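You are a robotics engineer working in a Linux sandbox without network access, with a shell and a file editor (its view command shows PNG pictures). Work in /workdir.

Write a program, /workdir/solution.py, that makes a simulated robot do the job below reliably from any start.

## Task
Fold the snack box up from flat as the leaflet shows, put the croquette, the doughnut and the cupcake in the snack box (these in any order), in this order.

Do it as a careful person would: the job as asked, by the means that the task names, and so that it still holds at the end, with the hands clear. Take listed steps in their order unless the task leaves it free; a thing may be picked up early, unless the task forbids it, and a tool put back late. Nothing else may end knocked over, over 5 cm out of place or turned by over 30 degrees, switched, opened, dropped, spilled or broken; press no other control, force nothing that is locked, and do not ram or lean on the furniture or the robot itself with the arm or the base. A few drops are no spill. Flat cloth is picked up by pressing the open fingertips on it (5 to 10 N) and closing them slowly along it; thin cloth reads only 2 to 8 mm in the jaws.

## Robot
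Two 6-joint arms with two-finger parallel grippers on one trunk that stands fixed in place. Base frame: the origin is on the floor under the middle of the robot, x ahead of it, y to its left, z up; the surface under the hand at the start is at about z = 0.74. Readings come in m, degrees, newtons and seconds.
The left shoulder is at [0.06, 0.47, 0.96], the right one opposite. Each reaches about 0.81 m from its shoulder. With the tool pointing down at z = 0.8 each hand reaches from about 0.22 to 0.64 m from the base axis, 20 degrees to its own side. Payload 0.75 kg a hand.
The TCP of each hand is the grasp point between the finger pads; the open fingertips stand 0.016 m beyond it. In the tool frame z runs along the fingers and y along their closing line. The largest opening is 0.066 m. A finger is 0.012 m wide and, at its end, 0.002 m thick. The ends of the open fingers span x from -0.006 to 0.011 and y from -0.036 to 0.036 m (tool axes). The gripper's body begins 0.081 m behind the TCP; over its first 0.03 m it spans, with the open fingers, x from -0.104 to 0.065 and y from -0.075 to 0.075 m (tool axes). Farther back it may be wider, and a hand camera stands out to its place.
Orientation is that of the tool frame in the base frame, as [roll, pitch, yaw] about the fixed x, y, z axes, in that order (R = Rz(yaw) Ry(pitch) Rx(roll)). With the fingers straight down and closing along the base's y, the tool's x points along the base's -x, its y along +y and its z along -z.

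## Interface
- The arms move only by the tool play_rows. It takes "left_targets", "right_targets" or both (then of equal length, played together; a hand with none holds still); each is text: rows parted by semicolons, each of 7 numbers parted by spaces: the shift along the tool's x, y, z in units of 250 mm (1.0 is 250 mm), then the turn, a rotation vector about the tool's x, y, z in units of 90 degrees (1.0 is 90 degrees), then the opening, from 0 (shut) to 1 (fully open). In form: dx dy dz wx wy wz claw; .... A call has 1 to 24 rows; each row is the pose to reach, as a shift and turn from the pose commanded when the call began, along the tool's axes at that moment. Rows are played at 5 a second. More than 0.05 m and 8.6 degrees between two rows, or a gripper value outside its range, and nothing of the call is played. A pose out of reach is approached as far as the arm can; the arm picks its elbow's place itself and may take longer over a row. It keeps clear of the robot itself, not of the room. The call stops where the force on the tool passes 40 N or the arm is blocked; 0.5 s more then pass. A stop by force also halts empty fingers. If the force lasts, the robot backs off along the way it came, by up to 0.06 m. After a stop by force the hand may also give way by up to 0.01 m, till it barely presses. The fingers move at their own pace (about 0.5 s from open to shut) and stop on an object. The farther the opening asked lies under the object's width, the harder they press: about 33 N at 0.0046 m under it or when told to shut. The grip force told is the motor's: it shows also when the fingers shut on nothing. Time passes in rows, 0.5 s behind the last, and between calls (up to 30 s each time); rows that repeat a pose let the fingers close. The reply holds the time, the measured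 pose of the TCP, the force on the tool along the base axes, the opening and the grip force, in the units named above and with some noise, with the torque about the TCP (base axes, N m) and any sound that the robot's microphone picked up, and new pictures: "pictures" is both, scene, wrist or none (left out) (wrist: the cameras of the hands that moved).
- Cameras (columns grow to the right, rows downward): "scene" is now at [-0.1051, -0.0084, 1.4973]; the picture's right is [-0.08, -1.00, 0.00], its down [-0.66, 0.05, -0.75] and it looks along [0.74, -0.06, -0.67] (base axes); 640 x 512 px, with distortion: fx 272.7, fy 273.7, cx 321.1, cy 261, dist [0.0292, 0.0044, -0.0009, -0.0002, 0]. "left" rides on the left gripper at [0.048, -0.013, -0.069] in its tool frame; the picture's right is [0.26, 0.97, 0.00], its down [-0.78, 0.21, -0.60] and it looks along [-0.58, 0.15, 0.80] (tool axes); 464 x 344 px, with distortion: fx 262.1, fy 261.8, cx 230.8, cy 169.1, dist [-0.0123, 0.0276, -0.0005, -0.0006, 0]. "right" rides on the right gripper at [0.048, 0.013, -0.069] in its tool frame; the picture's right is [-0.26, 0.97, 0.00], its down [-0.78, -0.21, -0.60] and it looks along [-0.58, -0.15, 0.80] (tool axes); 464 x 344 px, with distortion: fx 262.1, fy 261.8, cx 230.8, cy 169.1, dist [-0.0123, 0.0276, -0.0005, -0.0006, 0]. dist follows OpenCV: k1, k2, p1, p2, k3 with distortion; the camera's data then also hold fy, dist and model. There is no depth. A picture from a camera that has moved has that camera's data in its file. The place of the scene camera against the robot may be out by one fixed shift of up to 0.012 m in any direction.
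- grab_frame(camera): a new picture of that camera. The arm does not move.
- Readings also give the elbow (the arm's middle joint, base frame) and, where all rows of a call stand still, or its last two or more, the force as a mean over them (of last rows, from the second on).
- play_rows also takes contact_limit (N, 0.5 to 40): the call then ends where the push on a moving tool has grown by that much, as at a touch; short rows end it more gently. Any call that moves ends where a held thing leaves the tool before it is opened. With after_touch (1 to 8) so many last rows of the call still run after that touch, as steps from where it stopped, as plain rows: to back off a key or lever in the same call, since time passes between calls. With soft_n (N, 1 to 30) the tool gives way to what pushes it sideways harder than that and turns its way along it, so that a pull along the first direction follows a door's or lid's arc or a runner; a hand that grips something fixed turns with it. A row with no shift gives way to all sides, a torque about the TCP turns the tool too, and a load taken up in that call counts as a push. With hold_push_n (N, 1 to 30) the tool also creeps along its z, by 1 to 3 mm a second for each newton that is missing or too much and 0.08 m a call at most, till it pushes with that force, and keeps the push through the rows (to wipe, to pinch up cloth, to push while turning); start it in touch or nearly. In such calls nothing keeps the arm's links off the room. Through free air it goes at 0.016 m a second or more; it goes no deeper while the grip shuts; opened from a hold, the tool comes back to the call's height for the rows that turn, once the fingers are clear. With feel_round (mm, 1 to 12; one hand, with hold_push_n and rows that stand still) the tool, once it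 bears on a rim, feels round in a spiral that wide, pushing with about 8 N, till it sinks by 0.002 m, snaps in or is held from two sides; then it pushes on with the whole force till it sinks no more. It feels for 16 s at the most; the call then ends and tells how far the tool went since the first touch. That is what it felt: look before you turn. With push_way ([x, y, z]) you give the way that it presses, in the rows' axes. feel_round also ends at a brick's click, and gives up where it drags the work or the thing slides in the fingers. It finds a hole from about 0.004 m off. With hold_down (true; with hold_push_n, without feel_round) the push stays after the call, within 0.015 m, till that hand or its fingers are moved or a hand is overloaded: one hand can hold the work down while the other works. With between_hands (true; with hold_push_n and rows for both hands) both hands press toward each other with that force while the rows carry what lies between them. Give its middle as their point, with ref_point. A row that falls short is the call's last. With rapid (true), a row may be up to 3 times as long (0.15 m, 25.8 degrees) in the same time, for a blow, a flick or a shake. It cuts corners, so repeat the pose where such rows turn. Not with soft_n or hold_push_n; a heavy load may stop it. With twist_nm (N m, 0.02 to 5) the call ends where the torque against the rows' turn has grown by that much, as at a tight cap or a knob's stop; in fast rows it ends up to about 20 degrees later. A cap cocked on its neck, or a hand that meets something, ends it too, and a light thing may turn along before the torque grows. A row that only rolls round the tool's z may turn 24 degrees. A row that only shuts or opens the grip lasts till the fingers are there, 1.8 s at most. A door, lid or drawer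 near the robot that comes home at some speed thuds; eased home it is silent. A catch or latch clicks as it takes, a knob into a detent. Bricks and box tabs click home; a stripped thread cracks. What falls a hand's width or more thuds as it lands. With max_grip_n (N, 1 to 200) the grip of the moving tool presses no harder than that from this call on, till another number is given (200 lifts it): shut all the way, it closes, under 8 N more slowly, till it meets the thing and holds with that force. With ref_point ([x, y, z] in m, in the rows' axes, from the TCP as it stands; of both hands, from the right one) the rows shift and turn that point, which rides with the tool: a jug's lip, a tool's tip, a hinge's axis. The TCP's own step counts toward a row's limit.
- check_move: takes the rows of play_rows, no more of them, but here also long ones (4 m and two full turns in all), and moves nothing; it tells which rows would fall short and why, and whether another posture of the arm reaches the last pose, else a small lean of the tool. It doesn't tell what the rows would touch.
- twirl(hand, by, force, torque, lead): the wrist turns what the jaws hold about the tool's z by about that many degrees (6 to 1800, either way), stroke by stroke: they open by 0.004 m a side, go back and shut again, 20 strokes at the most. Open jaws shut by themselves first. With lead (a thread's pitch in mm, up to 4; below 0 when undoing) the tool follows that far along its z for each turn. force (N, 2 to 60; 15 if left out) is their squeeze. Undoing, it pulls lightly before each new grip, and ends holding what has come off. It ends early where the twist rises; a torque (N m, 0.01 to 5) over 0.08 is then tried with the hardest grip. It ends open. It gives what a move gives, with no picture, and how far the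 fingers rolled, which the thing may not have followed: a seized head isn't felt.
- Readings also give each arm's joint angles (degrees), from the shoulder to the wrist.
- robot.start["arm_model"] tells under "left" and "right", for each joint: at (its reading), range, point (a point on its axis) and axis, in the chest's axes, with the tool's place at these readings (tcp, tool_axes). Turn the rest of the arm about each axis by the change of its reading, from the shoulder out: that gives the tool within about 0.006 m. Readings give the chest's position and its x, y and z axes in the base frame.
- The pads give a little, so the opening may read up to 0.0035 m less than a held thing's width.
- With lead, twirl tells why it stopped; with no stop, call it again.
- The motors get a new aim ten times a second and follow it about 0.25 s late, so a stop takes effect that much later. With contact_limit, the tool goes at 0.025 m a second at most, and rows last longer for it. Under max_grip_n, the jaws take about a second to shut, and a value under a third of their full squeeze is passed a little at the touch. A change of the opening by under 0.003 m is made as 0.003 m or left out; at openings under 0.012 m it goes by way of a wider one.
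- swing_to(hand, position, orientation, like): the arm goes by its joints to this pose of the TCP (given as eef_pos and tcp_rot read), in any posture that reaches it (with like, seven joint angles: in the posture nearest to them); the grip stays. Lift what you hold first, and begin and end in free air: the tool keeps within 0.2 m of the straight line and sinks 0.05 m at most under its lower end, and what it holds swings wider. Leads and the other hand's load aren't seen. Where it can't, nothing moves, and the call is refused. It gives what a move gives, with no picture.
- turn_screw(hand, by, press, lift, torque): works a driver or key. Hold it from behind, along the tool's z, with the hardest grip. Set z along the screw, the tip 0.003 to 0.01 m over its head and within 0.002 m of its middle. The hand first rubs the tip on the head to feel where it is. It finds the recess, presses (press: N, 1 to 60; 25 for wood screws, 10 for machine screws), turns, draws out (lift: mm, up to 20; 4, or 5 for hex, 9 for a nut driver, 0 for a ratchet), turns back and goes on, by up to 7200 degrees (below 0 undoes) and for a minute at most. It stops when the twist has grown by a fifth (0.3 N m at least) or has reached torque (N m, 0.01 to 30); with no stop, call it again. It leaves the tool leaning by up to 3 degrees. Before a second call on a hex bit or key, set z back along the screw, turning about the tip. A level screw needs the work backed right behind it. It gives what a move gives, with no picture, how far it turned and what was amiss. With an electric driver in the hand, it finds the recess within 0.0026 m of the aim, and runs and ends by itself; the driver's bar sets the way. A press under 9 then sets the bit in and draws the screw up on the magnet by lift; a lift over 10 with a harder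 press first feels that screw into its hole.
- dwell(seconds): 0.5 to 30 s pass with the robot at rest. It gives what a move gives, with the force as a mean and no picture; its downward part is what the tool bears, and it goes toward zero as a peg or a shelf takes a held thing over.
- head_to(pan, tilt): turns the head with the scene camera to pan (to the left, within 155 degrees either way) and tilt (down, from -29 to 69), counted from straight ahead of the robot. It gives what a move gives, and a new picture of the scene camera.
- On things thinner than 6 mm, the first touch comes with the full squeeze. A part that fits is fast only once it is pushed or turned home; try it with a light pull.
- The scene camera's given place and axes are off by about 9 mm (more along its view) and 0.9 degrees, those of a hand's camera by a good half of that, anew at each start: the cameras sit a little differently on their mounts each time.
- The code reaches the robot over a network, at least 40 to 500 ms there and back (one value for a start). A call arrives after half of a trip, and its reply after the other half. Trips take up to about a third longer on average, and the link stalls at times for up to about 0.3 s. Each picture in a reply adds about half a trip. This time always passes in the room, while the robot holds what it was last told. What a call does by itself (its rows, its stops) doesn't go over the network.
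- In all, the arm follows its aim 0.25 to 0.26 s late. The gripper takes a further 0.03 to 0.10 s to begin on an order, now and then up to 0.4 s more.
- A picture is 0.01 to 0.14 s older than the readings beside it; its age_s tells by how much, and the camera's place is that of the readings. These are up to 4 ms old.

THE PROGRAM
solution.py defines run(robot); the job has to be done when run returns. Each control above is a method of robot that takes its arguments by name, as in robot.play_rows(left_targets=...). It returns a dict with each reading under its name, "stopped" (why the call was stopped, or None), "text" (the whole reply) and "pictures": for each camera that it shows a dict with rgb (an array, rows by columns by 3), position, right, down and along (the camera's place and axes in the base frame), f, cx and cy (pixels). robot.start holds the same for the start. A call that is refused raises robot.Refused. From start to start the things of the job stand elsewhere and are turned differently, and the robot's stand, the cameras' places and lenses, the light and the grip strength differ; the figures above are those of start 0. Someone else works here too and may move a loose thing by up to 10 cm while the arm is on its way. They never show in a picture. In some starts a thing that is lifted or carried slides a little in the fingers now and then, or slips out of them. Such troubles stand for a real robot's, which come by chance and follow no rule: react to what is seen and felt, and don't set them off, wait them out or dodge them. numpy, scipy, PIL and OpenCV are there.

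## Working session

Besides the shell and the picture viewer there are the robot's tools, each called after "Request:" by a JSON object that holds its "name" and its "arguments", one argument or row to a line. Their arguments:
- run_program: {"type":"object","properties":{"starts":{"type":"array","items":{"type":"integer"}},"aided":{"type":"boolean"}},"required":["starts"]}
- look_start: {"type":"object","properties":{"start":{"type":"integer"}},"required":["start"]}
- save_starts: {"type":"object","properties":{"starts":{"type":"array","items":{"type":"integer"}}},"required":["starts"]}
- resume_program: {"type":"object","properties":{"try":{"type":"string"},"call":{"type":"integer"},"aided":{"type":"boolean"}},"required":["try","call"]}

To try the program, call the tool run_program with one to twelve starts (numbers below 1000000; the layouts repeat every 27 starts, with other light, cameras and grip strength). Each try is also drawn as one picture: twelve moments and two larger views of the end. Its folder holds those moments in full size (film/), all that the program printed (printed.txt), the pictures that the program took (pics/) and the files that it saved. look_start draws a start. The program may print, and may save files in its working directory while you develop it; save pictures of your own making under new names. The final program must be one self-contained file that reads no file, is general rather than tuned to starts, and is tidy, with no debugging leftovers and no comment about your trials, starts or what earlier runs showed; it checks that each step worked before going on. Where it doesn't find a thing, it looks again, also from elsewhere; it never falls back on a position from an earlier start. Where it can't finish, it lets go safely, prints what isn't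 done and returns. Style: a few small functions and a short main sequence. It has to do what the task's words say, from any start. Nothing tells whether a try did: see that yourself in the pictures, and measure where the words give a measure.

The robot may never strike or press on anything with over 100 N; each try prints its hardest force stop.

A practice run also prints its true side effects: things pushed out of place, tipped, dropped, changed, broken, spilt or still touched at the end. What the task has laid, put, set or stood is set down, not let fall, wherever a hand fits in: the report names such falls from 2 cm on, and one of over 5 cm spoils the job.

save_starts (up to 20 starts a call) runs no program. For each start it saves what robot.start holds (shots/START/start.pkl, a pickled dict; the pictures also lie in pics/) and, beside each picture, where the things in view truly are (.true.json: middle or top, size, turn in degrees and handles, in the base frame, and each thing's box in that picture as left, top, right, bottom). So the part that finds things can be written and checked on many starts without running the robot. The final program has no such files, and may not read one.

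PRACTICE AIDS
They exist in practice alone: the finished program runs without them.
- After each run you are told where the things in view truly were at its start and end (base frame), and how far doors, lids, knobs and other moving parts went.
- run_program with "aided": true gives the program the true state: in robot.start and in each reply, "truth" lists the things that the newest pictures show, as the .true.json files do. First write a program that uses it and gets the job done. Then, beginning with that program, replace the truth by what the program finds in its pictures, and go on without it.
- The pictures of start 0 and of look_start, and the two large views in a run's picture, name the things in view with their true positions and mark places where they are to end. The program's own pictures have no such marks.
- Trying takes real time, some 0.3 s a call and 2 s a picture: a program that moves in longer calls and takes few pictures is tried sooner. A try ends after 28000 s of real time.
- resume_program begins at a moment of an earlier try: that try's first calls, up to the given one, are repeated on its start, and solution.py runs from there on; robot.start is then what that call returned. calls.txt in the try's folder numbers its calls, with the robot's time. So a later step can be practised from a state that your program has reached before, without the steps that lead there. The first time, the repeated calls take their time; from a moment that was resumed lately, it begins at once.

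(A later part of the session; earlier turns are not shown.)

```bash
cd /workdir && cat parts/d_fold.py && cat solution.py harness.py build.py o.sh p.sh
```

```text
WALL_HEIGHT=.0484; PINCHABLE=11
def arc(origin,first,second,deg,radius):
    c,s=cs(deg); return origin+(first*c+second*s)*radius
def touch_down(hand,point,R,claw,toward=None,clear=0):
    p=tip_at(point,R,claw,toward)[0]
    hand.move((p+UP*(clear+.07),R,claw)); hand.settle(p+UP*(clear+.014),R,claw)
    if not hand.shift(-UP*(clear+.04),contact_limit=5): raise Failed('the table is not where it should be')
def drag(hand,box,to):
    R=down(-box.left); spot=box.centre+box.left*.06
    touch_down(hand,spot,R,0); hand.move(*[STAY]*4,**hand.pressing(8))
    way=np.r_[to-box.place[:2],0]; hand.move((hand.aim[0]+way*Y,None,None),(hand.aim[0]+way,None,None),step=.015,**hand.pressing(8))
    hand.ease(); box.place[:2]+=(hand.pose[0]-spot)[:2]; hand.move((hand.pose[0]+UP*.08,None,None),step=.015); hand.sync()
def lever_wall(hand,box,side,margin):
    """one fingertip pins the floor, the other squeezes the wall's edge, and the hand tilts to lift it; returns the margin it found"""
    out=side*box.far; rest=box.creases['wall',side]; axes=lambda t: down(-box.left,(-out,t))
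    grip,press,creep=(17,21,.0003) if rest<6 else (12,16,0); push=lambda: hand.pressing(press); tilt=-4
    touch_down(hand,box.centre+out*(W+WALL_HEIGHT*cs(rest)[0]+margin-JAWS),axes(tilt),1,-out,WALL_HEIGHT*cs(rest)[1])
    hand.move(*[STAY]*6,**push()); start=hand.pose[0]
    for pull in (3,5,7,9,11,13):
        hand.move((hand.aim[0]+.8*hand.give(hand.read('force')*[1,1,0]-out*pull),None,None),STAY,STAY,step=.005,**push())
        if (start-hand.pose[0])@out>.003: break
    pivot=hand.aim[0]+tip(hand.aim[1],1,-out); torque=lambda: hand.read('wrist_torque')@np.cross(out,UP); level=torque()+.35
    while tilt<14 and torque()<level:
        tilt+=1; hand.move(tip_at(pivot,axes(tilt),1,-out),STAY,**push())
    pivot=pivot-out*.002
    hand.move((pivot-tip(axes(tilt),1-margin/JAWS,-out),None,.62),STAY,STAY,max_grip_n=grip,**push())
    found=JAWS-hand.gap if hand.gap>.045 else None
    for back in (9,18,27):
        if hand.gap<.045 or found is None or JAWS-hand.gap>found+.008: break
        R=axes(tilt-back)
        if hand.move((pivot-out*back*creep-tip(R,hand.gap/JAWS,-out),R,.62),STAY,swing=1.5,step=.008,max_grip_n=grip-(back-8)*.28,**push()): break
    hand.ease(); hand.wait(3); p,R=hand.pose; pivot=p+tip(R,hand.gap/JAWS,-out)
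    hand.move((p,R,None),tip_at(pivot+UP*.004,R,1,-out),tip_at(pivot+UP*.07,axes(0),1,-out),step=.01); hand.sync()
    box.creases['wall',side]+=8
    return found
def swing(hand,crease,out,deg):
    """the waypoints that turn the hand about a long wall's crease, inward"""
    p,R,_=hand.aim
    return [(crease+Q@(p-crease),Q@R,None) for Q in (turn(np.cross(out,UP),d) for d in np.linspace(0,deg,9))]
def pinch_wall(hand,box,side,margin):
    """the jaws close on a partly raised wall while they rise with its edge; tells whether they got it flat between them"""
    out=side*box.far; rest=box.creases['wall',side]; tilt=min(15,90-rest); R=down(-box.left,(-out,tilt))
    edge=lambda deg: arc(box.centre+out*W,out,UP,deg,WALL_HEIGHT); height=edge(rest)[2]-TABLE; depth=min(height,.027); push=lambda: hand.pressing(4)
    touch_down(hand,edge(rest)-UP*height+out*margin,R,1,out,height); table=hand.pose[0][2]+tip(R,1,out)[2]
    if height>depth+.004: hand.settle(hand.pose[0]+UP*(height-depth),R,1); push=dict
    else: hand.move(*[STAY]*3,**push())
    outer=hand.aim[0]+tip(R,1,out)-out*(margin+depth*np.tan(np.radians(tilt))); path=[]
    for deg in np.linspace(rest,90-tilt if height>.018 else rest+25,12):
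        path+=[tip_at(outer+edge(deg)-edge(rest),R,.8*depth/np.tan(np.radians(deg+tilt))/JAWS,out),STAY]
    for i in range(0,24,6): hand.move(*path[i:i+6],max_grip_n=200,step=.008,**push())
    hand.move(*[(None,None,0)]*4,**hand.pressing(4)); hand.sync(); p=hand.pose[0]
    if hand.gap<.0045:
        crease=p+R[:,2]*(p[2]-TABLE-HALF)/cs(tilt)[0]; hand.move(*swing(hand,crease,out,tilt))
        box.place[:2]+=out[:2]*((crease-box.centre)@out-W); box.creases['wall',side]=90; hand.take(box)
        return hand.gap>.001
    outer=p+tip(R,hand.gap/JAWS,out); bent=np.degrees(np.arcsin(min(.9,(depth+outer[2]-table)/WALL_HEIGHT)))-5
    path=swing(hand,outer*[1,1,0]+UP*TABLE+out*(depth*cs(tilt)[1]-WALL_HEIGHT*cs(bent)[0]),out,np.clip(68-bent,20,45))
    hand.move(*path,swing=4,**hand.pressing(4)); hand.wait(3); hand.move(*path[::-1],swing=4); box.creases['wall',side]=33
def carry(hand,box,to,yaw=0):
    """slides the box by its pinched wall"""
    p,R,place=hand.load; Q=turn(UP,yaw-place[2]); p=np.r_[to,TABLE]+Q@(p-[*place[:2],TABLE])
    hand.shift(UP*.012); hand.settle(p+UP*.006,Q@R,0,step=.02,swing=5,tolerance=.004); hand.move(*[STAY]*8,**hand.pressing(5)); hand.ease()
    box.place=np.r_[to+(hand.pose[0]-p)[:2],yaw]; hand.take(box)
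def overfold(hand,box,side,most):
    """card springs back, so the pinched wall is bent well past upright"""
    hand.sync(); hand.shift(hand.give(-6*UP)); path=swing(hand,hand.aim[0]-UP*(hand.pose[0][2]-TABLE-HALF),side*box.far,most-90)
    hand.move(*path,step=.01); hand.wait(6); hand.move(*path[::-1],step=.01)
    let_go(hand); box.creases['wall',side]=.675*(most-18)
def let_go(hand,claw=.4):
    p,R=hand.pose; hand.move((p,None,claw),STAY,(p-R[:,2]*.04+UP*.04,None,claw),step=.015); hand.sync()
def raise_wall(hand,box,side):
    """leaves the wall upright between the jaws"""
    margin=.009
    for _ in range(8):
        look(hand,box,down(-box.left),side*box.far*.065,[('wall',s) for s in SIDES],unsure={('wall',side):(10,35,60,85)})
        if box.creases['wall',side]<PINCHABLE:
            found=lever_wall(hand,box,side,margin); margin=np.clip(margin+(.004 if found is None else .009-found),.002,.02)
            continue
        if pinch_wall(hand,box,side,margin+.001): return
        let_go(hand,1)
    raise Failed('a long wall does not come up')
def hold(hand,box,lean=35):
    k=hand.side; look(hand,box,down(-k*box.left),box.far*.03,[('wall',s) for s in SIDES]); deg=box.creases['wall',1]
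    R=down(-k*box.left,(-k*box.left,lean),(-box.far,90-deg)); p=arc(box.centre+k*box.left*.02+box.far*W+UP*HALF,box.far,UP,deg,.033)
    hand.move((p-R[:,2]*.06+UP*.04,R,.55)); hand.settle(p-R[:,2]*.06,R,.55); hand.settle(p,R,.55,step=.015)
    hand.move(*[(None,None,0)]*4,max_grip_n=200)
    if hand.gap<.001: raise Failed('the wall is not in the jaws')
    hand.take(box)
def steady(hand,box,upright=91):
    """sets the held wall upright and presses the box on the table"""
    Q=turn(np.cross(box.far,UP),upright-box.creases['wall',1]); hand.sync(); p,R,_=hand.aim; crease=p*[1,1,0]+UP*TABLE
    hand.move((crease+Q@(p-crease),Q@R,0),swing=4); hand.load=(*hand.aim[:2],hand.load[2]); box.creases['wall',1]=upright
    hand.move(*[STAY]*8,hold_down=True,**hand.pressing(10))
def look_at_end(hand,box,holder,free):
    k=hand.side; return look(hand,box,down(box.far,(-k*box.left,33)),k*box.left*.09,[('wall',s) for s in SIDES]+free,holder)
def fold_ear(hand,box,side):
    k=hand.side; out,end=side*box.far,k*box.left; R=down(box.far,(-end,33)); crease=arc(box.centre+end*.095+out*W,out,UP,box.creases['wall',side],.012)
    at=lambda deg: tip_at(arc(crease,end,-out,deg,.047),R); p=at(-48)[0]
    hand.move((p+UP*.07,R,0)); hand.settle(p+UP*.05,R,0); hand.settle(p,R,0,step=.015)
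    hand.move(*map(at,np.linspace(-48,138,16)[1:]),step=.008); hand.wait(5)
    hand.move(*map(at,np.linspace(138,60,7)),(at(60)[0]+UP*.06+end*.03,R,0),step=.012); box.creases['ear',side,k]=80
def raise_end(hand,box,holder):
    """the holder tips the box up, a finger goes under the end flap and lifts it"""
    end=hand.side*box.left; crease=box.centre+end*L; at=lambda out,up,lean=48: tip_at(crease+end*out+UP*up,down(box.far,(-end,lean)),1,end)
    holder.sync(); p,R,_=holder.aim; pivot=box.centre-end*(.2 if box.creases['inner',-hand.side]<45 else L); Q=turn(np.cross(end,UP),np.degrees(.068/((crease-pivot)@end+.102)))
    hand.move(at(.135,.1)); holder.settle(pivot+Q@(p-pivot),Q@R,0,swing=4)
    hand.settle(*at(.125,.06),step=.015); hand.settle(*at(.076,.025),step=.01)
    holder.move((p,R,0),step=.005,swing=2); holder.move(*[STAY]*8,hold_down=True,**holder.pressing(10))
    hand.follow([at(r*cs(deg)[0],r*cs(deg)[1],48-(deg-35)*.2) for r,deg in ((.074,32),(.068,45),(.062,60),(.06,75),(.06,88),(.06,98))])
    hand.wait(2); hand.move(at(.016,.058,37),at(.042,.042,37),at(.125,.09,37),step=.012); hand.sync(); box.creases['outer',hand.side]=49
ROLL=[(45,54,35,0),(22,64,35,25),(4,70,35,50),(-10,72,35,50),(-21,68,33,50),(-29,59,28,52),(-33,47,20,54),(-32,34,10,52),(-29,20,3,48),(-27,9,0,44)]
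def roll_end(hand,box):
    end=hand.side*box.left; crease=box.centre+end*L
    at=lambda out,up,lean,gap: tip_at(crease+(end*out+UP*up)/1e3,down(box.far,(-end,lean)),gap/66,-end)
    hand.move(at(100,75,35,0)); hand.settle(*at(78,53,35,0))
    hand.follow([at(*point) for point in ROLL])
    for claw in (.5,.35,.25,.15,0,0):
        hand.move((hand.aim[0]+.5*hand.give(hand.read('force')*[1,1,0]),None,claw),STAY,STAY,max_grip_n=200)
    for grip in (8,14,20,200): hand.move(*[STAY]*5,max_grip_n=grip,**hand.pressing(18))
    hand.sync(); let_go(hand); end=hand.side; box.creases.update({('outer',end):90,('strip',end):80,('inner',end):100,**{('ear',s,end):90 for s in SIDES}})
import sys; sys.path.insert(0,'/workdir')
import harness as H, final as S, numpy as np
from final import *
def init(W):
    r=W['robot']; W['L'],W['R']=Hand(r,'left'),Hand(r,'right')
    W['box']=box=find_blank(r); r.box=box; W['x']=max(box.place[0]-.04,.40); W['R'].move(([.33,-.3,1.],down(X),1))
    look(W['L'],box,down(-box.left),box.left*.03,distance=.3); drag(W['L'],box,[max(box.place[0]-.02,.38),.29+.06*min(box.far[1],0)])
def near(W): raise_wall(W['L'],W['box'],-1)
def near2(W): carry(W['L'],W['box'],[W['x'],.31]); overfold(W['L'],W['box'],-1,145)
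def far(W): raise_wall(W['L'],W['box'],1); overfold(W['L'],W['box'],1,127)
def hold1(W): hold(W['L'],W['box']); carry(W['L'],W['box'],[.39,.165]); steady(W['L'],W['box'],88)
def ears(w,h,box):
    look_at_end(w,box,h,[])
    for s in (-1,1): fold_ear(w,box,s)
def ears1(W): ears(W['R'],W['L'],W['box'])
def raise1(W): look_at_end(W['R'],W['box'],W['L'],[]); steady(W['L'],W['box']); raise_end(W['R'],W['box'],W['L'])
def slide(W): carry(W['L'],W['box'],[.385,.09]); steady(W['L'],W['box']); look_at_end(W['R'],W['box'],W['L'],[('outer',-1)])
def roll1(W): roll_end(W['R'],W['box']); look_at_end(W['R'],W['box'],W['L'],[('outer',-1)])
def hold2(W):
    L,R,box=W['L'],W['R'],W['box']; carry(L,box,[.39,.075]); let_go(L); L.move(([.33,.36,.95],down(X,(-Y,33)),1)); hold(R,box); steady(R,box,90)
def ears2(W): ears(W['L'],W['R'],W['box'])
def raise2(W): look_at_end(W['L'],W['box'],W['R'],[]); raise_end(W['L'],W['box'],W['R'])
def roll2(W): look_at_end(W['L'],W['box'],W['R'],[('outer',1)]); roll_end(W['L'],W['box']); look_at_end(W['L'],W['box'],W['R'],[('outer',1)])
STEPS=[(f.__name__,f) for f in (init,near,near2,far,hold1,ears1,raise1,slide,roll1,hold2,ears2,raise2,roll2)]
def run(robot): H.start(robot,STEPS,watched=('lever_wall','pinch_wall'))
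import sys,os,glob,pickle,inspect,re,time,traceback
sys.path.insert(0,'/workdir')
import numpy as np, final as S
np.set_printoptions(precision=1,suppress=True,linewidth=200)
def truth_creases(truth,far):
    T={t['name']:t for t in truth}; b=T.get('snack box')
    if not b: return None,{}
    ax=S.turn(S.UP,b['yaw'])@S.Y; g=1 if ax@far>0 else -1; a={}
    for n,t in T.items():
        if 'now' not in t: continue
        w=n.split()[2:]; s=g if 'back' in w else -g; k=g if 'left' in w else -g
        a[('ear',s,k) if 'ear' in w else ('outer',k) if 'outer' in w else ('inner',k) if 'inner' in w else ('strip',k) if 'top' in w else ('wall',s)]=t['now']
    return b,a
def short(key): return {'wall':'','ear':'e','outer':'o','strip':'s','inner':'i'}[key[0]]+(('F' if key[1]>0 else 'N') if key[0] in('wall','ear') else '')+('' if key[0]=='wall' else 'l' if key[-1]>0 else 'r')
def cre(a,least=1.5): return ' '.join(f'{short(k)}{a[k]:.0f}' for k in S.FLAT if k in a and abs(a[k])>least)
class Proxy:
    def __init__(s,robot):
        s.r=robot; s.start=robot.start; s.Refused=robot.Refused; s.n=0; s.log=open('log.txt','w'); s.out=open('out.txt','w'); s.last=robot.start; s.truth=robot.start.get('truth',[]); s.box=None; s.fn=''; s.nl=0
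    def p(s,*a): print(*a,file=s.out,flush=True); print('>>',*a,file=s.log,flush=True)
    def state(s):
        b,a=truth_creases(s.truth,s.box.far if s.box else S.X)
        return '' if not b else f"[{b['centre'][0]*1e3:.0f} {b['centre'][1]*1e3:.0f} y{b['yaw']%180-90:.0f}"+(f" t{b['tilt']}" if b['tilt'] else '')+f"] {cre(a)}"
    def __getattr__(s,name):
        def f(**k):
            r=getattr(s.r,name)(**k); s.n+=1; s.last={**s.last,**r}; s.truth=r.get('truth',s.truth)
            st=[f'{x.function}:{x.lineno}' if i==0 else x.function for i,x in enumerate(x for x in inspect.stack(0) if x.filename.endswith('final.py') and x.function not in('move','shift','wait'))]
            line=f"#{s.n} {s.last['time']:.0f}s {'<'.join(st[:2])}"
            for h in ('left','right'):
                if h+'_targets' in k or name=='dwell' or k.get('hand')==h:
                    p=np.array(r[h+'_eef_pos'])-[0,0,.74]; line+=f" {h[0]}{(p*1e3).round().astype(int)} F{np.array(r[h+'_force']).round().astype(int)} o{r[h+'_opening']*1e3:.0f} g{r[h+'_grip_force']:.0f}"
            why=r['stopped'] or ''; why='touch' if 'as much as was asked' in why else why[:70]
            extra=[l[:110] for l in r['text'].split('\n') if not l.startswith(('time','left_','right_','chest','head','left joints','right joints','stopped in','stops so far','truth')) and l.strip() and name=='play_rows']
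            line=re.sub(' +',' ',f"{line} {s.state()} {why} {' '.join(extra)}")
            print(line,file=s.log,flush=True)
            if extra or (why and why!='touch'): print(' !',line,file=s.out,flush=True)
            return r
        return f
def start(robot,steps,use_truth=(),begin=None,until=None,watched=()):
    """steps: list of (name, function(W)); W is a dict of the program's state"""
    P=Proxy(robot); W={}; names=[n for n,_ in steps]; first=0
    if robot.start['time']>0:
        for f in sorted(glob.glob('/workdir/runs/*/ck_*.pkl'))[::-1]:
            c=pickle.load(open(f,'rb'))
            if abs(c['time']-robot.start['time'])<.05 and np.allclose(c['pos'],robot.start['left_eef_pos'],atol=.002): break
        else: raise SystemExit('no checkpoint')
        W=c['W']; P.n=c['n']; first=names.index(begin) if begin else names.index(c['after'])+1; P.box=W.get('box')
        for v in W.values():
            if isinstance(v,S.Hand): v.robot=P
    W['robot']=P; fit=S.fit_box; best=S.best_fit
    def spy(view,box,free,*a,**k):
        r=fit(view,box,free,*a,**k)
        if view.opening is None:
            b,true=truth_creases(P.truth,box.far); P.p(f"      scene y{r[0][2]-(b['yaw']%180-90) if b else 99:.1f} q{r[2]:.2f}") if r[2]<.45 or (b and abs(r[0][2]-(b['yaw']%180-90))>2) else 0
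            pickle.dump(dict(pic=view.pic,p=view.p,R=view.R,mount=view.mount,opening=None,blobs=view.blobs,place=box.place.copy(),creases=dict(box.creases),free=free,true=true,b=b,args=(a,k)),open(f'scene{P.n:03d}.pkl','wb'))
        return r
    def spy2(view,box,free,*a):
        b,true=truth_creases(P.truth,box.far)
        pickle.dump(dict(pic=view.pic,p=view.p,R=view.R,mount=view.mount,opening=view.opening,blobs=view.blobs,place=box.place.copy(),creases=dict(box.creases),free=free,true=true,b=b,unsure=a[0],args=(a[1:],{})),open(f'look{P.n:03d}.pkl','wb'))
        box.creases.update({k:v for k,v in true.items() if k[0] in use_truth})
        r=best(view,box,[f for f in free if f[0] not in use_truth],*a); x=r[0]
        d='' if not b else f"d{((x[:2]-b['centre'][:2])*1e3).round().astype(int)} y{x[2]-(b['yaw']%180-90):.0f}"
        (P.p if r[-1]<.8 or any(abs(r[1][f]-true.get(f,0))>8 for f in free) else lambda t: print('>>',t,file=P.log))(re.sub(' +',' ',f" look#{P.n} {d} dz{x[3]*1e3:.0f} w{x[4:6]} q{r[-1]:.2f} "+' '.join(f"{short(f)}{r[1][f]:.0f}/{true.get(f,np.nan):.0f}" for f in free if f[0] not in use_truth)))
        return r
    S.fit_box=spy; S.best_fit=spy2; S.say=P.p
    def watch(name):
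        f=getattr(S,name)
        def g(*a,**k):
            r=f(*a,**k); P.p(f"  {name} #{P.n} {'' if r is None else round(float(r),4)} o{a[0].gap*1e3:.0f} {P.state()}"); return r
        setattr(S,name,g)
    for n in watched: watch(n)
    for name,f in steps[first:]:
        try: f(W)
        except S.Failed as e: P.p('FAILED',name,e,P.state()); break
        except Exception: P.p('CRASH',name,traceback.format_exc()[-600:]); break
        P.box=W.get('box'); P.p(f"== {name} #{P.n} {P.last['time']:.0f}s {P.state()}")
        hands=[v for v in W.values() if isinstance(v,S.Hand)]; replies=[h.reply for h in hands]
        for h in hands: h.robot=None; h.reply={k:v for k,v in h.reply.items() if k!='pictures'}
        pickle.dump(dict(W={k:v for k,v in W.items() if k!='robot'},n=P.n,time=P.last['time'],pos=P.last['left_eef_pos'],after=name),open(f'ck_{P.n:03d}.pkl','wb'))
        for h,r in zip(hands,replies): h.robot=P; h.reply=r
        if name==until: break
import glob
open('/workdir/final.py','w').write('import re\n'+''.join(open(f).read() for f in sorted(glob.glob('/workdir/parts/*.py'))))
n=$(ls /workdir/runs | tail -1 | cut -c1-3); for d in /workdir/runs/${1:-$n}_*; do echo $d; cat $d/out.txt | cut -c1-260; done
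# p.sh RUN START FROM TO : compact log lines
awk -v a=$3 -v b=$4 '/^#/{n=substr($1,2)+0} n>=a&&n<=b' /workdir/runs/$(printf %03d $1)_start$2/log.txt | sed 's/<raise_wall//; s/eN[lr]-[0-9]*//g; /dwell/s/r\[ 3[0-9 -]*\] F[^]]*] o66 g0//' | cut -c1-${5:-170}
```

```bash
cd /workdir && cat parts/a_vis.py parts/c_look.py
```

```text
import numpy as np, cv2
from scipy.spatial.transform import Rotation as Rot
X,Y,UP=np.eye(3)
TABLE=.74; W,L,HALF=.0664,.0982,.0015
def unit(v): v=np.asarray(v,float); return v/np.linalg.norm(v,axis=-1,keepdims=True)
def turn(axis,deg): return Rot.from_rotvec(unit(axis)*np.radians(deg)).as_matrix()
def cs(d): return np.cos(np.radians(d)),np.sin(np.radians(d))
def mirror(*half): return np.array([*half,*[(r,-t) for r,t in half[::-1]]])/1e3
BASE,WALL,OUTER,STRIP,INNER=mirror((-98.2,66.4),(98.2,66.4)),mirror((0,94.5),(48,94.5)),mirror((0,68.3),(48,68.3)),mirror((0,65),(7,65)),mirror((0,64.3),(45.7,61.7))
EAR=np.array([(3,0),(3,57.3),(5.8,60.4),(30.2,60.4),(43.8,37.1),(46.8,0)])/1e3
SIDES=(1,-1)
FLAT={**{(n,s):0. for n in ('wall','outer','strip','inner') for s in SIDES},**{('ear',s,k):0. for s in SIDES for k in SIDES}}
def panels(a):
    """name -> (origin, axis away from the crease, second axis, outline), in the box's frame"""
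    out={('base',):(UP*HALF,Y,X,BASE)}
    for s in SIDES:
        c,n=cs(a['wall',s]); o=X*s*W+UP*HALF; d=X*s*c+UP*n; inward=-X*s*n+UP*c
        out['wall',s]=(o,d,Y,WALL)
        for k in SIDES:
            c,n=cs(a['ear',s,k]); out['ear',s,k]=(o+Y*k*.095,d,Y*k*c+inward*n,EAR)
        o,total=Y*s*L+UP*HALF,0
        for name,shape in (('outer',OUTER),('strip',STRIP),('inner',INNER)):
            total+=a[name,s]; c,n=cs(total); d=Y*s*c+UP*n
            out[name,s]=(o,d,X,shape); o=o+d*shape[1,0]
    return out
def outline_samples(step=.006):
    """name -> points along each panel's outline, with outward directions"""
    out={}
    for name,(_,_,_,shape) in panels(FLAT).items():
        rows=[]
        for p,q in zip(shape,np.roll(shape,-1,0)):
            n=int(np.linalg.norm(q-p)/step); t=unit(q-p); m=np.array([t[1],-t[0]]); m*=np.sign(m@(p-shape.mean(0)))
            rows+=[[*(p+(q-p)*(i+.5)/n),*m] for i in range(n)]
        rows=np.array(rows); r,t,m,n=rows.T; label={'base':(abs(n)>.5)&(abs(r)<.07),'wall':(m<-.5)&(abs(t)<.07)}.get(name[0],r<-1)
        out[name]=rows[~label]
    return out
SAMPLES=outline_samples()
SLOTS=np.array([(k*r,s*t,k*m,s*n) for k in SIDES for s in SIDES for r,t,m,n in [(.089+.0022*e,t,-e,0) for e in SIDES for t in (.027,.035,.043)]+[(.089,.0348+.0137*e,0,-e) for e in SIDES*2]])
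SAMPLES['base',]=np.vstack([SLOTS,SAMPLES['base',]])
def edges(a):
    P,M,N=[],[],[]
    for name,(o,d,e,_) in panels(a).items():
        s=SAMPLES[name]; B=np.array([d,e]); P.append(o+s[:,:2]@B); M.append(s[:,2:]@B); N.append(np.tile(np.cross(d,e),(len(s),1)))
    P[0][:len(SLOTS),2]+=HALF
    return np.vstack(P),np.vstack(M),np.vstack(N)
def first_hit(a,eye,P):
    """how far along each ray from the eye (1 = at its point) the box is first met"""
    best=np.full(len(P),np.inf); D=P-eye
    for o,d,e,shape in panels(a).values():
        n=np.cross(d,e); t=((o-eye)@n)/(D@n+1e-12); q=(eye+D*t[:,None]-o)@np.array([d,e]).T
        side=np.roll(shape,-1,0)-shape; c=side[:,0]*(q[:,1:]-shape[:,1])-side[:,1]*(q[:,:1]-shape[:,0])
        best=np.where(((c>0).all(1)|(c<0).all(1))&(t>0),np.minimum(best,t),best)
    return best
def pixels(pic,Q):
    z=np.maximum(Q[...,2],1e-3); x,y=Q[...,0]/z,Q[...,1]/z; r=np.minimum(x*x+y*y,3); k1,k2,p1,p2,k3=pic['dist']; s=1+r*(k1+r*(k2+r*k3))
    return np.stack([pic['f']*(x*s+2*p1*x*y+p2*(r+2*x*x))+pic['cx'],pic['fy']*(y*s+p1*(r+2*y*y)+2*p2*x*y)+pic['cy']],-1)
def camera(pic):
    return np.array(pic['position'],float),Rot.from_matrix(np.column_stack([pic['right'],pic['down'],pic['along']])).as_matrix()
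def sample(img,uv,outside=0):
    flat=np.clip(uv,-99,9999).reshape(len(uv),-1,2).astype('f4')
    return cv2.remap(img,flat,None,cv2.INTER_LINEAR,borderValue=outside).reshape(uv.shape[:-1])
def logs(pic): return np.log(cv2.GaussianBlur(pic['rgb'].astype('f4'),(0,0),.8)+10)
def gauss_newton(residual,x,mean,sigma,scale,rounds=3):
    for _ in range(rounds):
        r=residual(x); J=np.array([(residual(x+np.eye(len(x))[i]*sigma[i]*1e-3)-r)*1e3 for i in range(len(x))]).T
        w=1/(1+(r/scale)**2)/max(scale,2)**2; H=J.T@(J*w[:,None])+np.eye(len(x))
        x=x-sigma*np.linalg.solve(H,J.T@(w*r)+(x-mean)/sigma)
    return x,sigma*np.sqrt(np.diag(np.linalg.inv(H)))
def peak(score,offsets):
    i=np.clip(score.argmax(1),1,score.shape[1]-2); k=np.arange(len(i)); a,b,c=score[k,i-1],score[k,i],score[k,i+1]
    return offsets[i]+np.clip((a-c)/(2*np.minimum(a-2*b+c,-1e-6)),-1,1),b
def normals(project,P,T):
    uv=project(P); return uv,unit(project(P+T*1e-4)-uv)[:,::-1]*[1,-1]
def slope(img,uv,n,gap=1.): return sample(img,uv-n*gap,np.nan)-sample(img,uv+n*gap,np.nan)
def search(img,uv,n,reach,signed):
    """the strongest step across each point: where it lies and how strong it is"""
    offsets=np.arange(-reach,reach+1.); step=np.nan_to_num(slope(img,uv[:,None]+offsets[:,None]*n[:,None],n[:,None],1.5))
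    at,strength=peak((step if signed else np.abs(step))*(1-.3*(offsets/reach)**2),offsets)
    return uv+at[:,None]*n,strength
FINGER_EDGES=np.array([[(9.1,33,16),(-1.1,33,16)],[(9.1,33.1,16),(15.3,47.4,-16)],[(-1.1,33,16),(-17.9,37.1,-34)]])/1e3
def calibrate(pic,p,R):
    """the camera's true place and axes in the tool frame, from the edges of the open fingers"""
    eye,C=camera(pic); eye,C=R.T@(eye-p),R.T@C; grey=logs(pic).mean(2)
    ends=np.vstack([FINGER_EDGES,FINGER_EDGES*[1,-1,1]]); f=np.linspace(.12,.88,12)[:,None,None]
    P=(ends[:,0]*(1-f)+ends[:,1]*f).reshape(-1,3); T=np.tile(ends[:,1]-ends[:,0],(12,1))*30
    axes=lambda x: C@Rot.from_rotvec(x[3:]).as_matrix()
    shown=lambda x,P: pixels(pic,(P-eye-x[:3])@axes(x))
    n=normals(lambda P: shown(np.zeros(6),P),P,T)[1]; grid=np.stack(np.meshgrid(*[np.arange(-.015,.0151,.001)]*3),-1).reshape(-1,3)
    steps=np.nan_to_num(slope(cv2.GaussianBlur(grey,(0,0),1.2),pixels(pic,(P-eye-grid[:,None])@C),n,1.5))
    x=np.r_[grid[np.minimum(np.abs(steps),.15).sum(1).argmax()],0,0,0]
    for reach in (6,4,3):
        uv,n=normals(lambda P: shown(x,P),P,T); found,strength=search(grey,uv,n,reach,False)
        x,_=gauss_newton(lambda x: ((shown(x,P)-found)*n).sum(1)*(strength>.06),x,0,np.array([.005]*3+[.006]*3),reach/4)
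    return eye+x[:3],axes(x)
def finger_mask(pic,mount,opening):
    mask=np.zeros(pic['rgb'].shape[:2],'u1'); g=opening*500
    for s in SIDES:
        P=np.array([(x,s*(g+y),z) for z,xs,ys in ((16,(-1,9),(0,2)),(-40,(-20,21),(0,27)),(-62,(-28,24),(0,38))) for x in xs for y in ys])/1e3
        cv2.fillConvexPoly(mask,cv2.convexHull(pixels(pic,(P-mount[0])@mount[1]).astype('i4')),1)
    return cv2.dilate(mask,np.ones((11,11))).astype('f4')
class View:
    """a hand camera's picture of the box. x: the box's x, y and yaw, the hand's true height and turn against its readings, then the free creases"""
    def __init__(s,pic,p,R,mount,opening,blobs=()):
        s.pic,s.p,s.R,s.mount,s.opening,s.blobs=pic,p,R,mount,opening,blobs
        log=logs(pic); s.kraft=log[...,0]-log[...,2]; s.grey=log.mean(2); s.hidden=(cv2.GaussianBlur(pic['rgb'][...,0],(0,0),3)>251).astype('f4')*(s.kraft>.03)
        if opening is not None: s.hidden+=finger_mask(pic,mount,opening)
    def eye(s,x):
        B=turn(UP,x[2]); R=Rot.from_rotvec(np.radians(x[4:7])).as_matrix()@s.R
        return B.T@(s.p+UP*x[3]+R@s.mount[0]-[x[0],x[1],TABLE]),B.T@R@s.mount[1]
    def project(s,x,P):
        eye,C=s.eye(x); return pixels(s.pic,(P-eye)@C)
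    def silhouette(s,x,a):
        mask=np.zeros(s.grey.shape,'u1')
        for o,d,e,shape in panels(a).values():
            cv2.fillConvexPoly(mask,(s.project(x,o+shape@[d,e])*16).astype('i4'),1,shift=4)
        return mask.astype('f4')
    def visible(s,x,a):
        """the edge points' pixels and outward normals, and which of them show against the background or a slot"""
        eye,C=s.eye(x); P,M,N=edges(a); far=np.linalg.norm(P-eye,axis=1)
        uv,n=normals(lambda P: s.project(x,P),P,np.cross(M,N)); n*=np.sign((n*(s.project(x,P+M*1e-4)-uv)).sum(1))[:,None]
        ok=((P-eye)@C[:,2]>.04)&(sample(s.hidden,uv-4*n,1)==0)&(sample(s.hidden,uv,1)==0)
        for centre,radius in s.blobs:
            q=turn(UP,x[2]).T@(centre-[x[0],x[1],TABLE])-eye; t=np.clip((P-eye)@q/far**2,0,1)
            ok&=np.linalg.norm((P-eye)*t[:,None]-q,axis=1)>radius
        rim=sample(s.silhouette(x,a),uv+1.8*n)<.5; k=len(SLOTS); rim[:k]=first_hit(a,eye,P[:k])>.99
        return uv,n,ok&rim
    def coarse(s,x,a,shift,yaw):
        _,n,rim=s.visible(x,a); P=edges(a)[0][rim]; d=np.linspace(-shift,shift,2*int(shift/.016/np.linalg.norm(s.eye(x)[0]))+1); blurred=cv2.GaussianBlur(s.kraft,(0,0),3); best=(-1,x)
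        D=np.stack(np.meshgrid(d,d,[0.]),-1).reshape(-1,3)
        for t in np.linspace(-yaw,yaw,2*int(yaw/2.5)+1) if rim.any() else ():
            y=x+np.eye(len(x))[2]*t; uv=s.project(y,P+(D@turn(UP,y[2]))[:,None])
            score=(np.clip(np.nan_to_num(slope(blurred,uv,n[rim],7)),0,.5)*(sample(s.hidden,uv,1)==0)).sum(1); i=score.argmax()
            if score[i]>best[0]: y[:2]+=D[i,:2]; best=(score[i],y)
        return best[1]
    def refine(s,x,a,free,sigma,reaches=(16,10,6,4,3)):
        creases=lambda x: {**a,**dict(zip(free,x[7:]))}; mean=x.copy()
        for reach in reaches:
            uv,n,rim=s.visible(x,creases(x)); found,strength=search(s.kraft,uv,n,reach,True); k=len(SLOTS); found[:k],strength[:k]=search(s.grey,uv[:k],n[:k],reach,True)
            if rim.sum()<25: return x,sigma,0
            use=rim&(strength>max(.06,.3*np.percentile(strength[rim],75)))&(sample(s.hidden,found,1)==0)
            residual=lambda x: ((s.project(x,edges(creases(x))[0][use])-found[use])*n[use]).sum(1)
            x,spread=gauss_newton(residual,x,mean,sigma,reach/3,2)
        return x,spread,(np.abs(residual(x))<1.8).sum()/rim.sum()
    def drawn(s,x,a):
        im=(255*(s.pic['rgb'][...,::-1]/255.)**.7).astype('u1').copy(); uv,n,rim=s.visible(x,a); im[s.hidden>0]//=2
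        for q in uv[rim]: cv2.circle(im,tuple(q.round().astype(int)),1,(0,0,255),-1)
        return im
def say(*words): print(*words)
def scene_view(pic,hands=()):
    eye,C=camera(pic); return View(pic,eye,np.eye(3),(np.zeros(3),C),None,[b for hand in hands for b in hand.blobs()])
def fit_box(view,box,free,shift=.03,yaw=8):
    x=view.coarse(np.r_[box.place,0,0,0,0],box.creases,shift,yaw); tilt=.4 if view.opening is None else 2.5
    sigma=np.array([.02,.02,10,.006,tilt,tilt,.01]+[15]*len(free))
    x,_,share=view.refine(np.r_[x,[box.creases[f] for f in free]],box.creases,free,sigma,(6,4,3,2) if view.opening is None else (16,10,6,4,3))
    return x,{**box.creases,**dict(zip(free,x[7:]))},share
def find_blank(robot):
    box=Box(.42,.1,0)
    for pan in (None,10,-10):
        reply=robot.grab_frame(camera='scene') if pan is None else robot.head_to(pan=pan,tilt=50)
        x,_,share=fit_box(scene_view(reply['pictures']['scene']),box,[],.3,90)
        if share>.5: return Box(*x[:3])
    raise Failed('the flat box is not to be seen')
def best_fit(view,box,free,unsure,shift,yaw):
    fits=[fit_box(view,box,free,shift,yaw)]
    for key,values in unsure.items():
        for value in values if fits[0][2]<.85 else ():
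            guess=Box(*box.place); guess.creases={**box.creases,key:value}; fits.append(fit_box(view,guess,free,shift,yaw))
    return max(fits,key=lambda fit: fit[2])
def look(hand,box,R,offset=0,free=(),holder=None,unsure={},claw=1,distance=.25):
    """measures the box from above, as this hand reads it"""
    for extra,shift,yaw in ((0,.04,10),(.05,.12,30)):
        view=hand.view(box.centre+offset,R,distance+extra,claw); view.blobs=holder.blobs() if holder else []
        x,creases,share=best_fit(view,box,free,unsure,shift,yaw)
        if share<.7: continue
        box.place,box.creases=x[:3].copy(),creases; spin=0
        seen,_,share=fit_box(scene_view(hand.reply['pictures']['scene'],[h for h in (hand,holder) if h]),box,[],.035,10)
        if share>.4: spin=seen[2]-x[2]
        box.place=np.r_[(view.p+turn(UP,spin)@(box.centre-view.p))[:2],x[2]+spin]; hand.spin+=spin
        hand.correct(x[3],turn(UP,spin)@Rot.from_rotvec(np.radians(x[4:7])).as_matrix()@view.R@hand.read_pose[1].T)
        return view
    raise Failed('the box is not to be seen')
```

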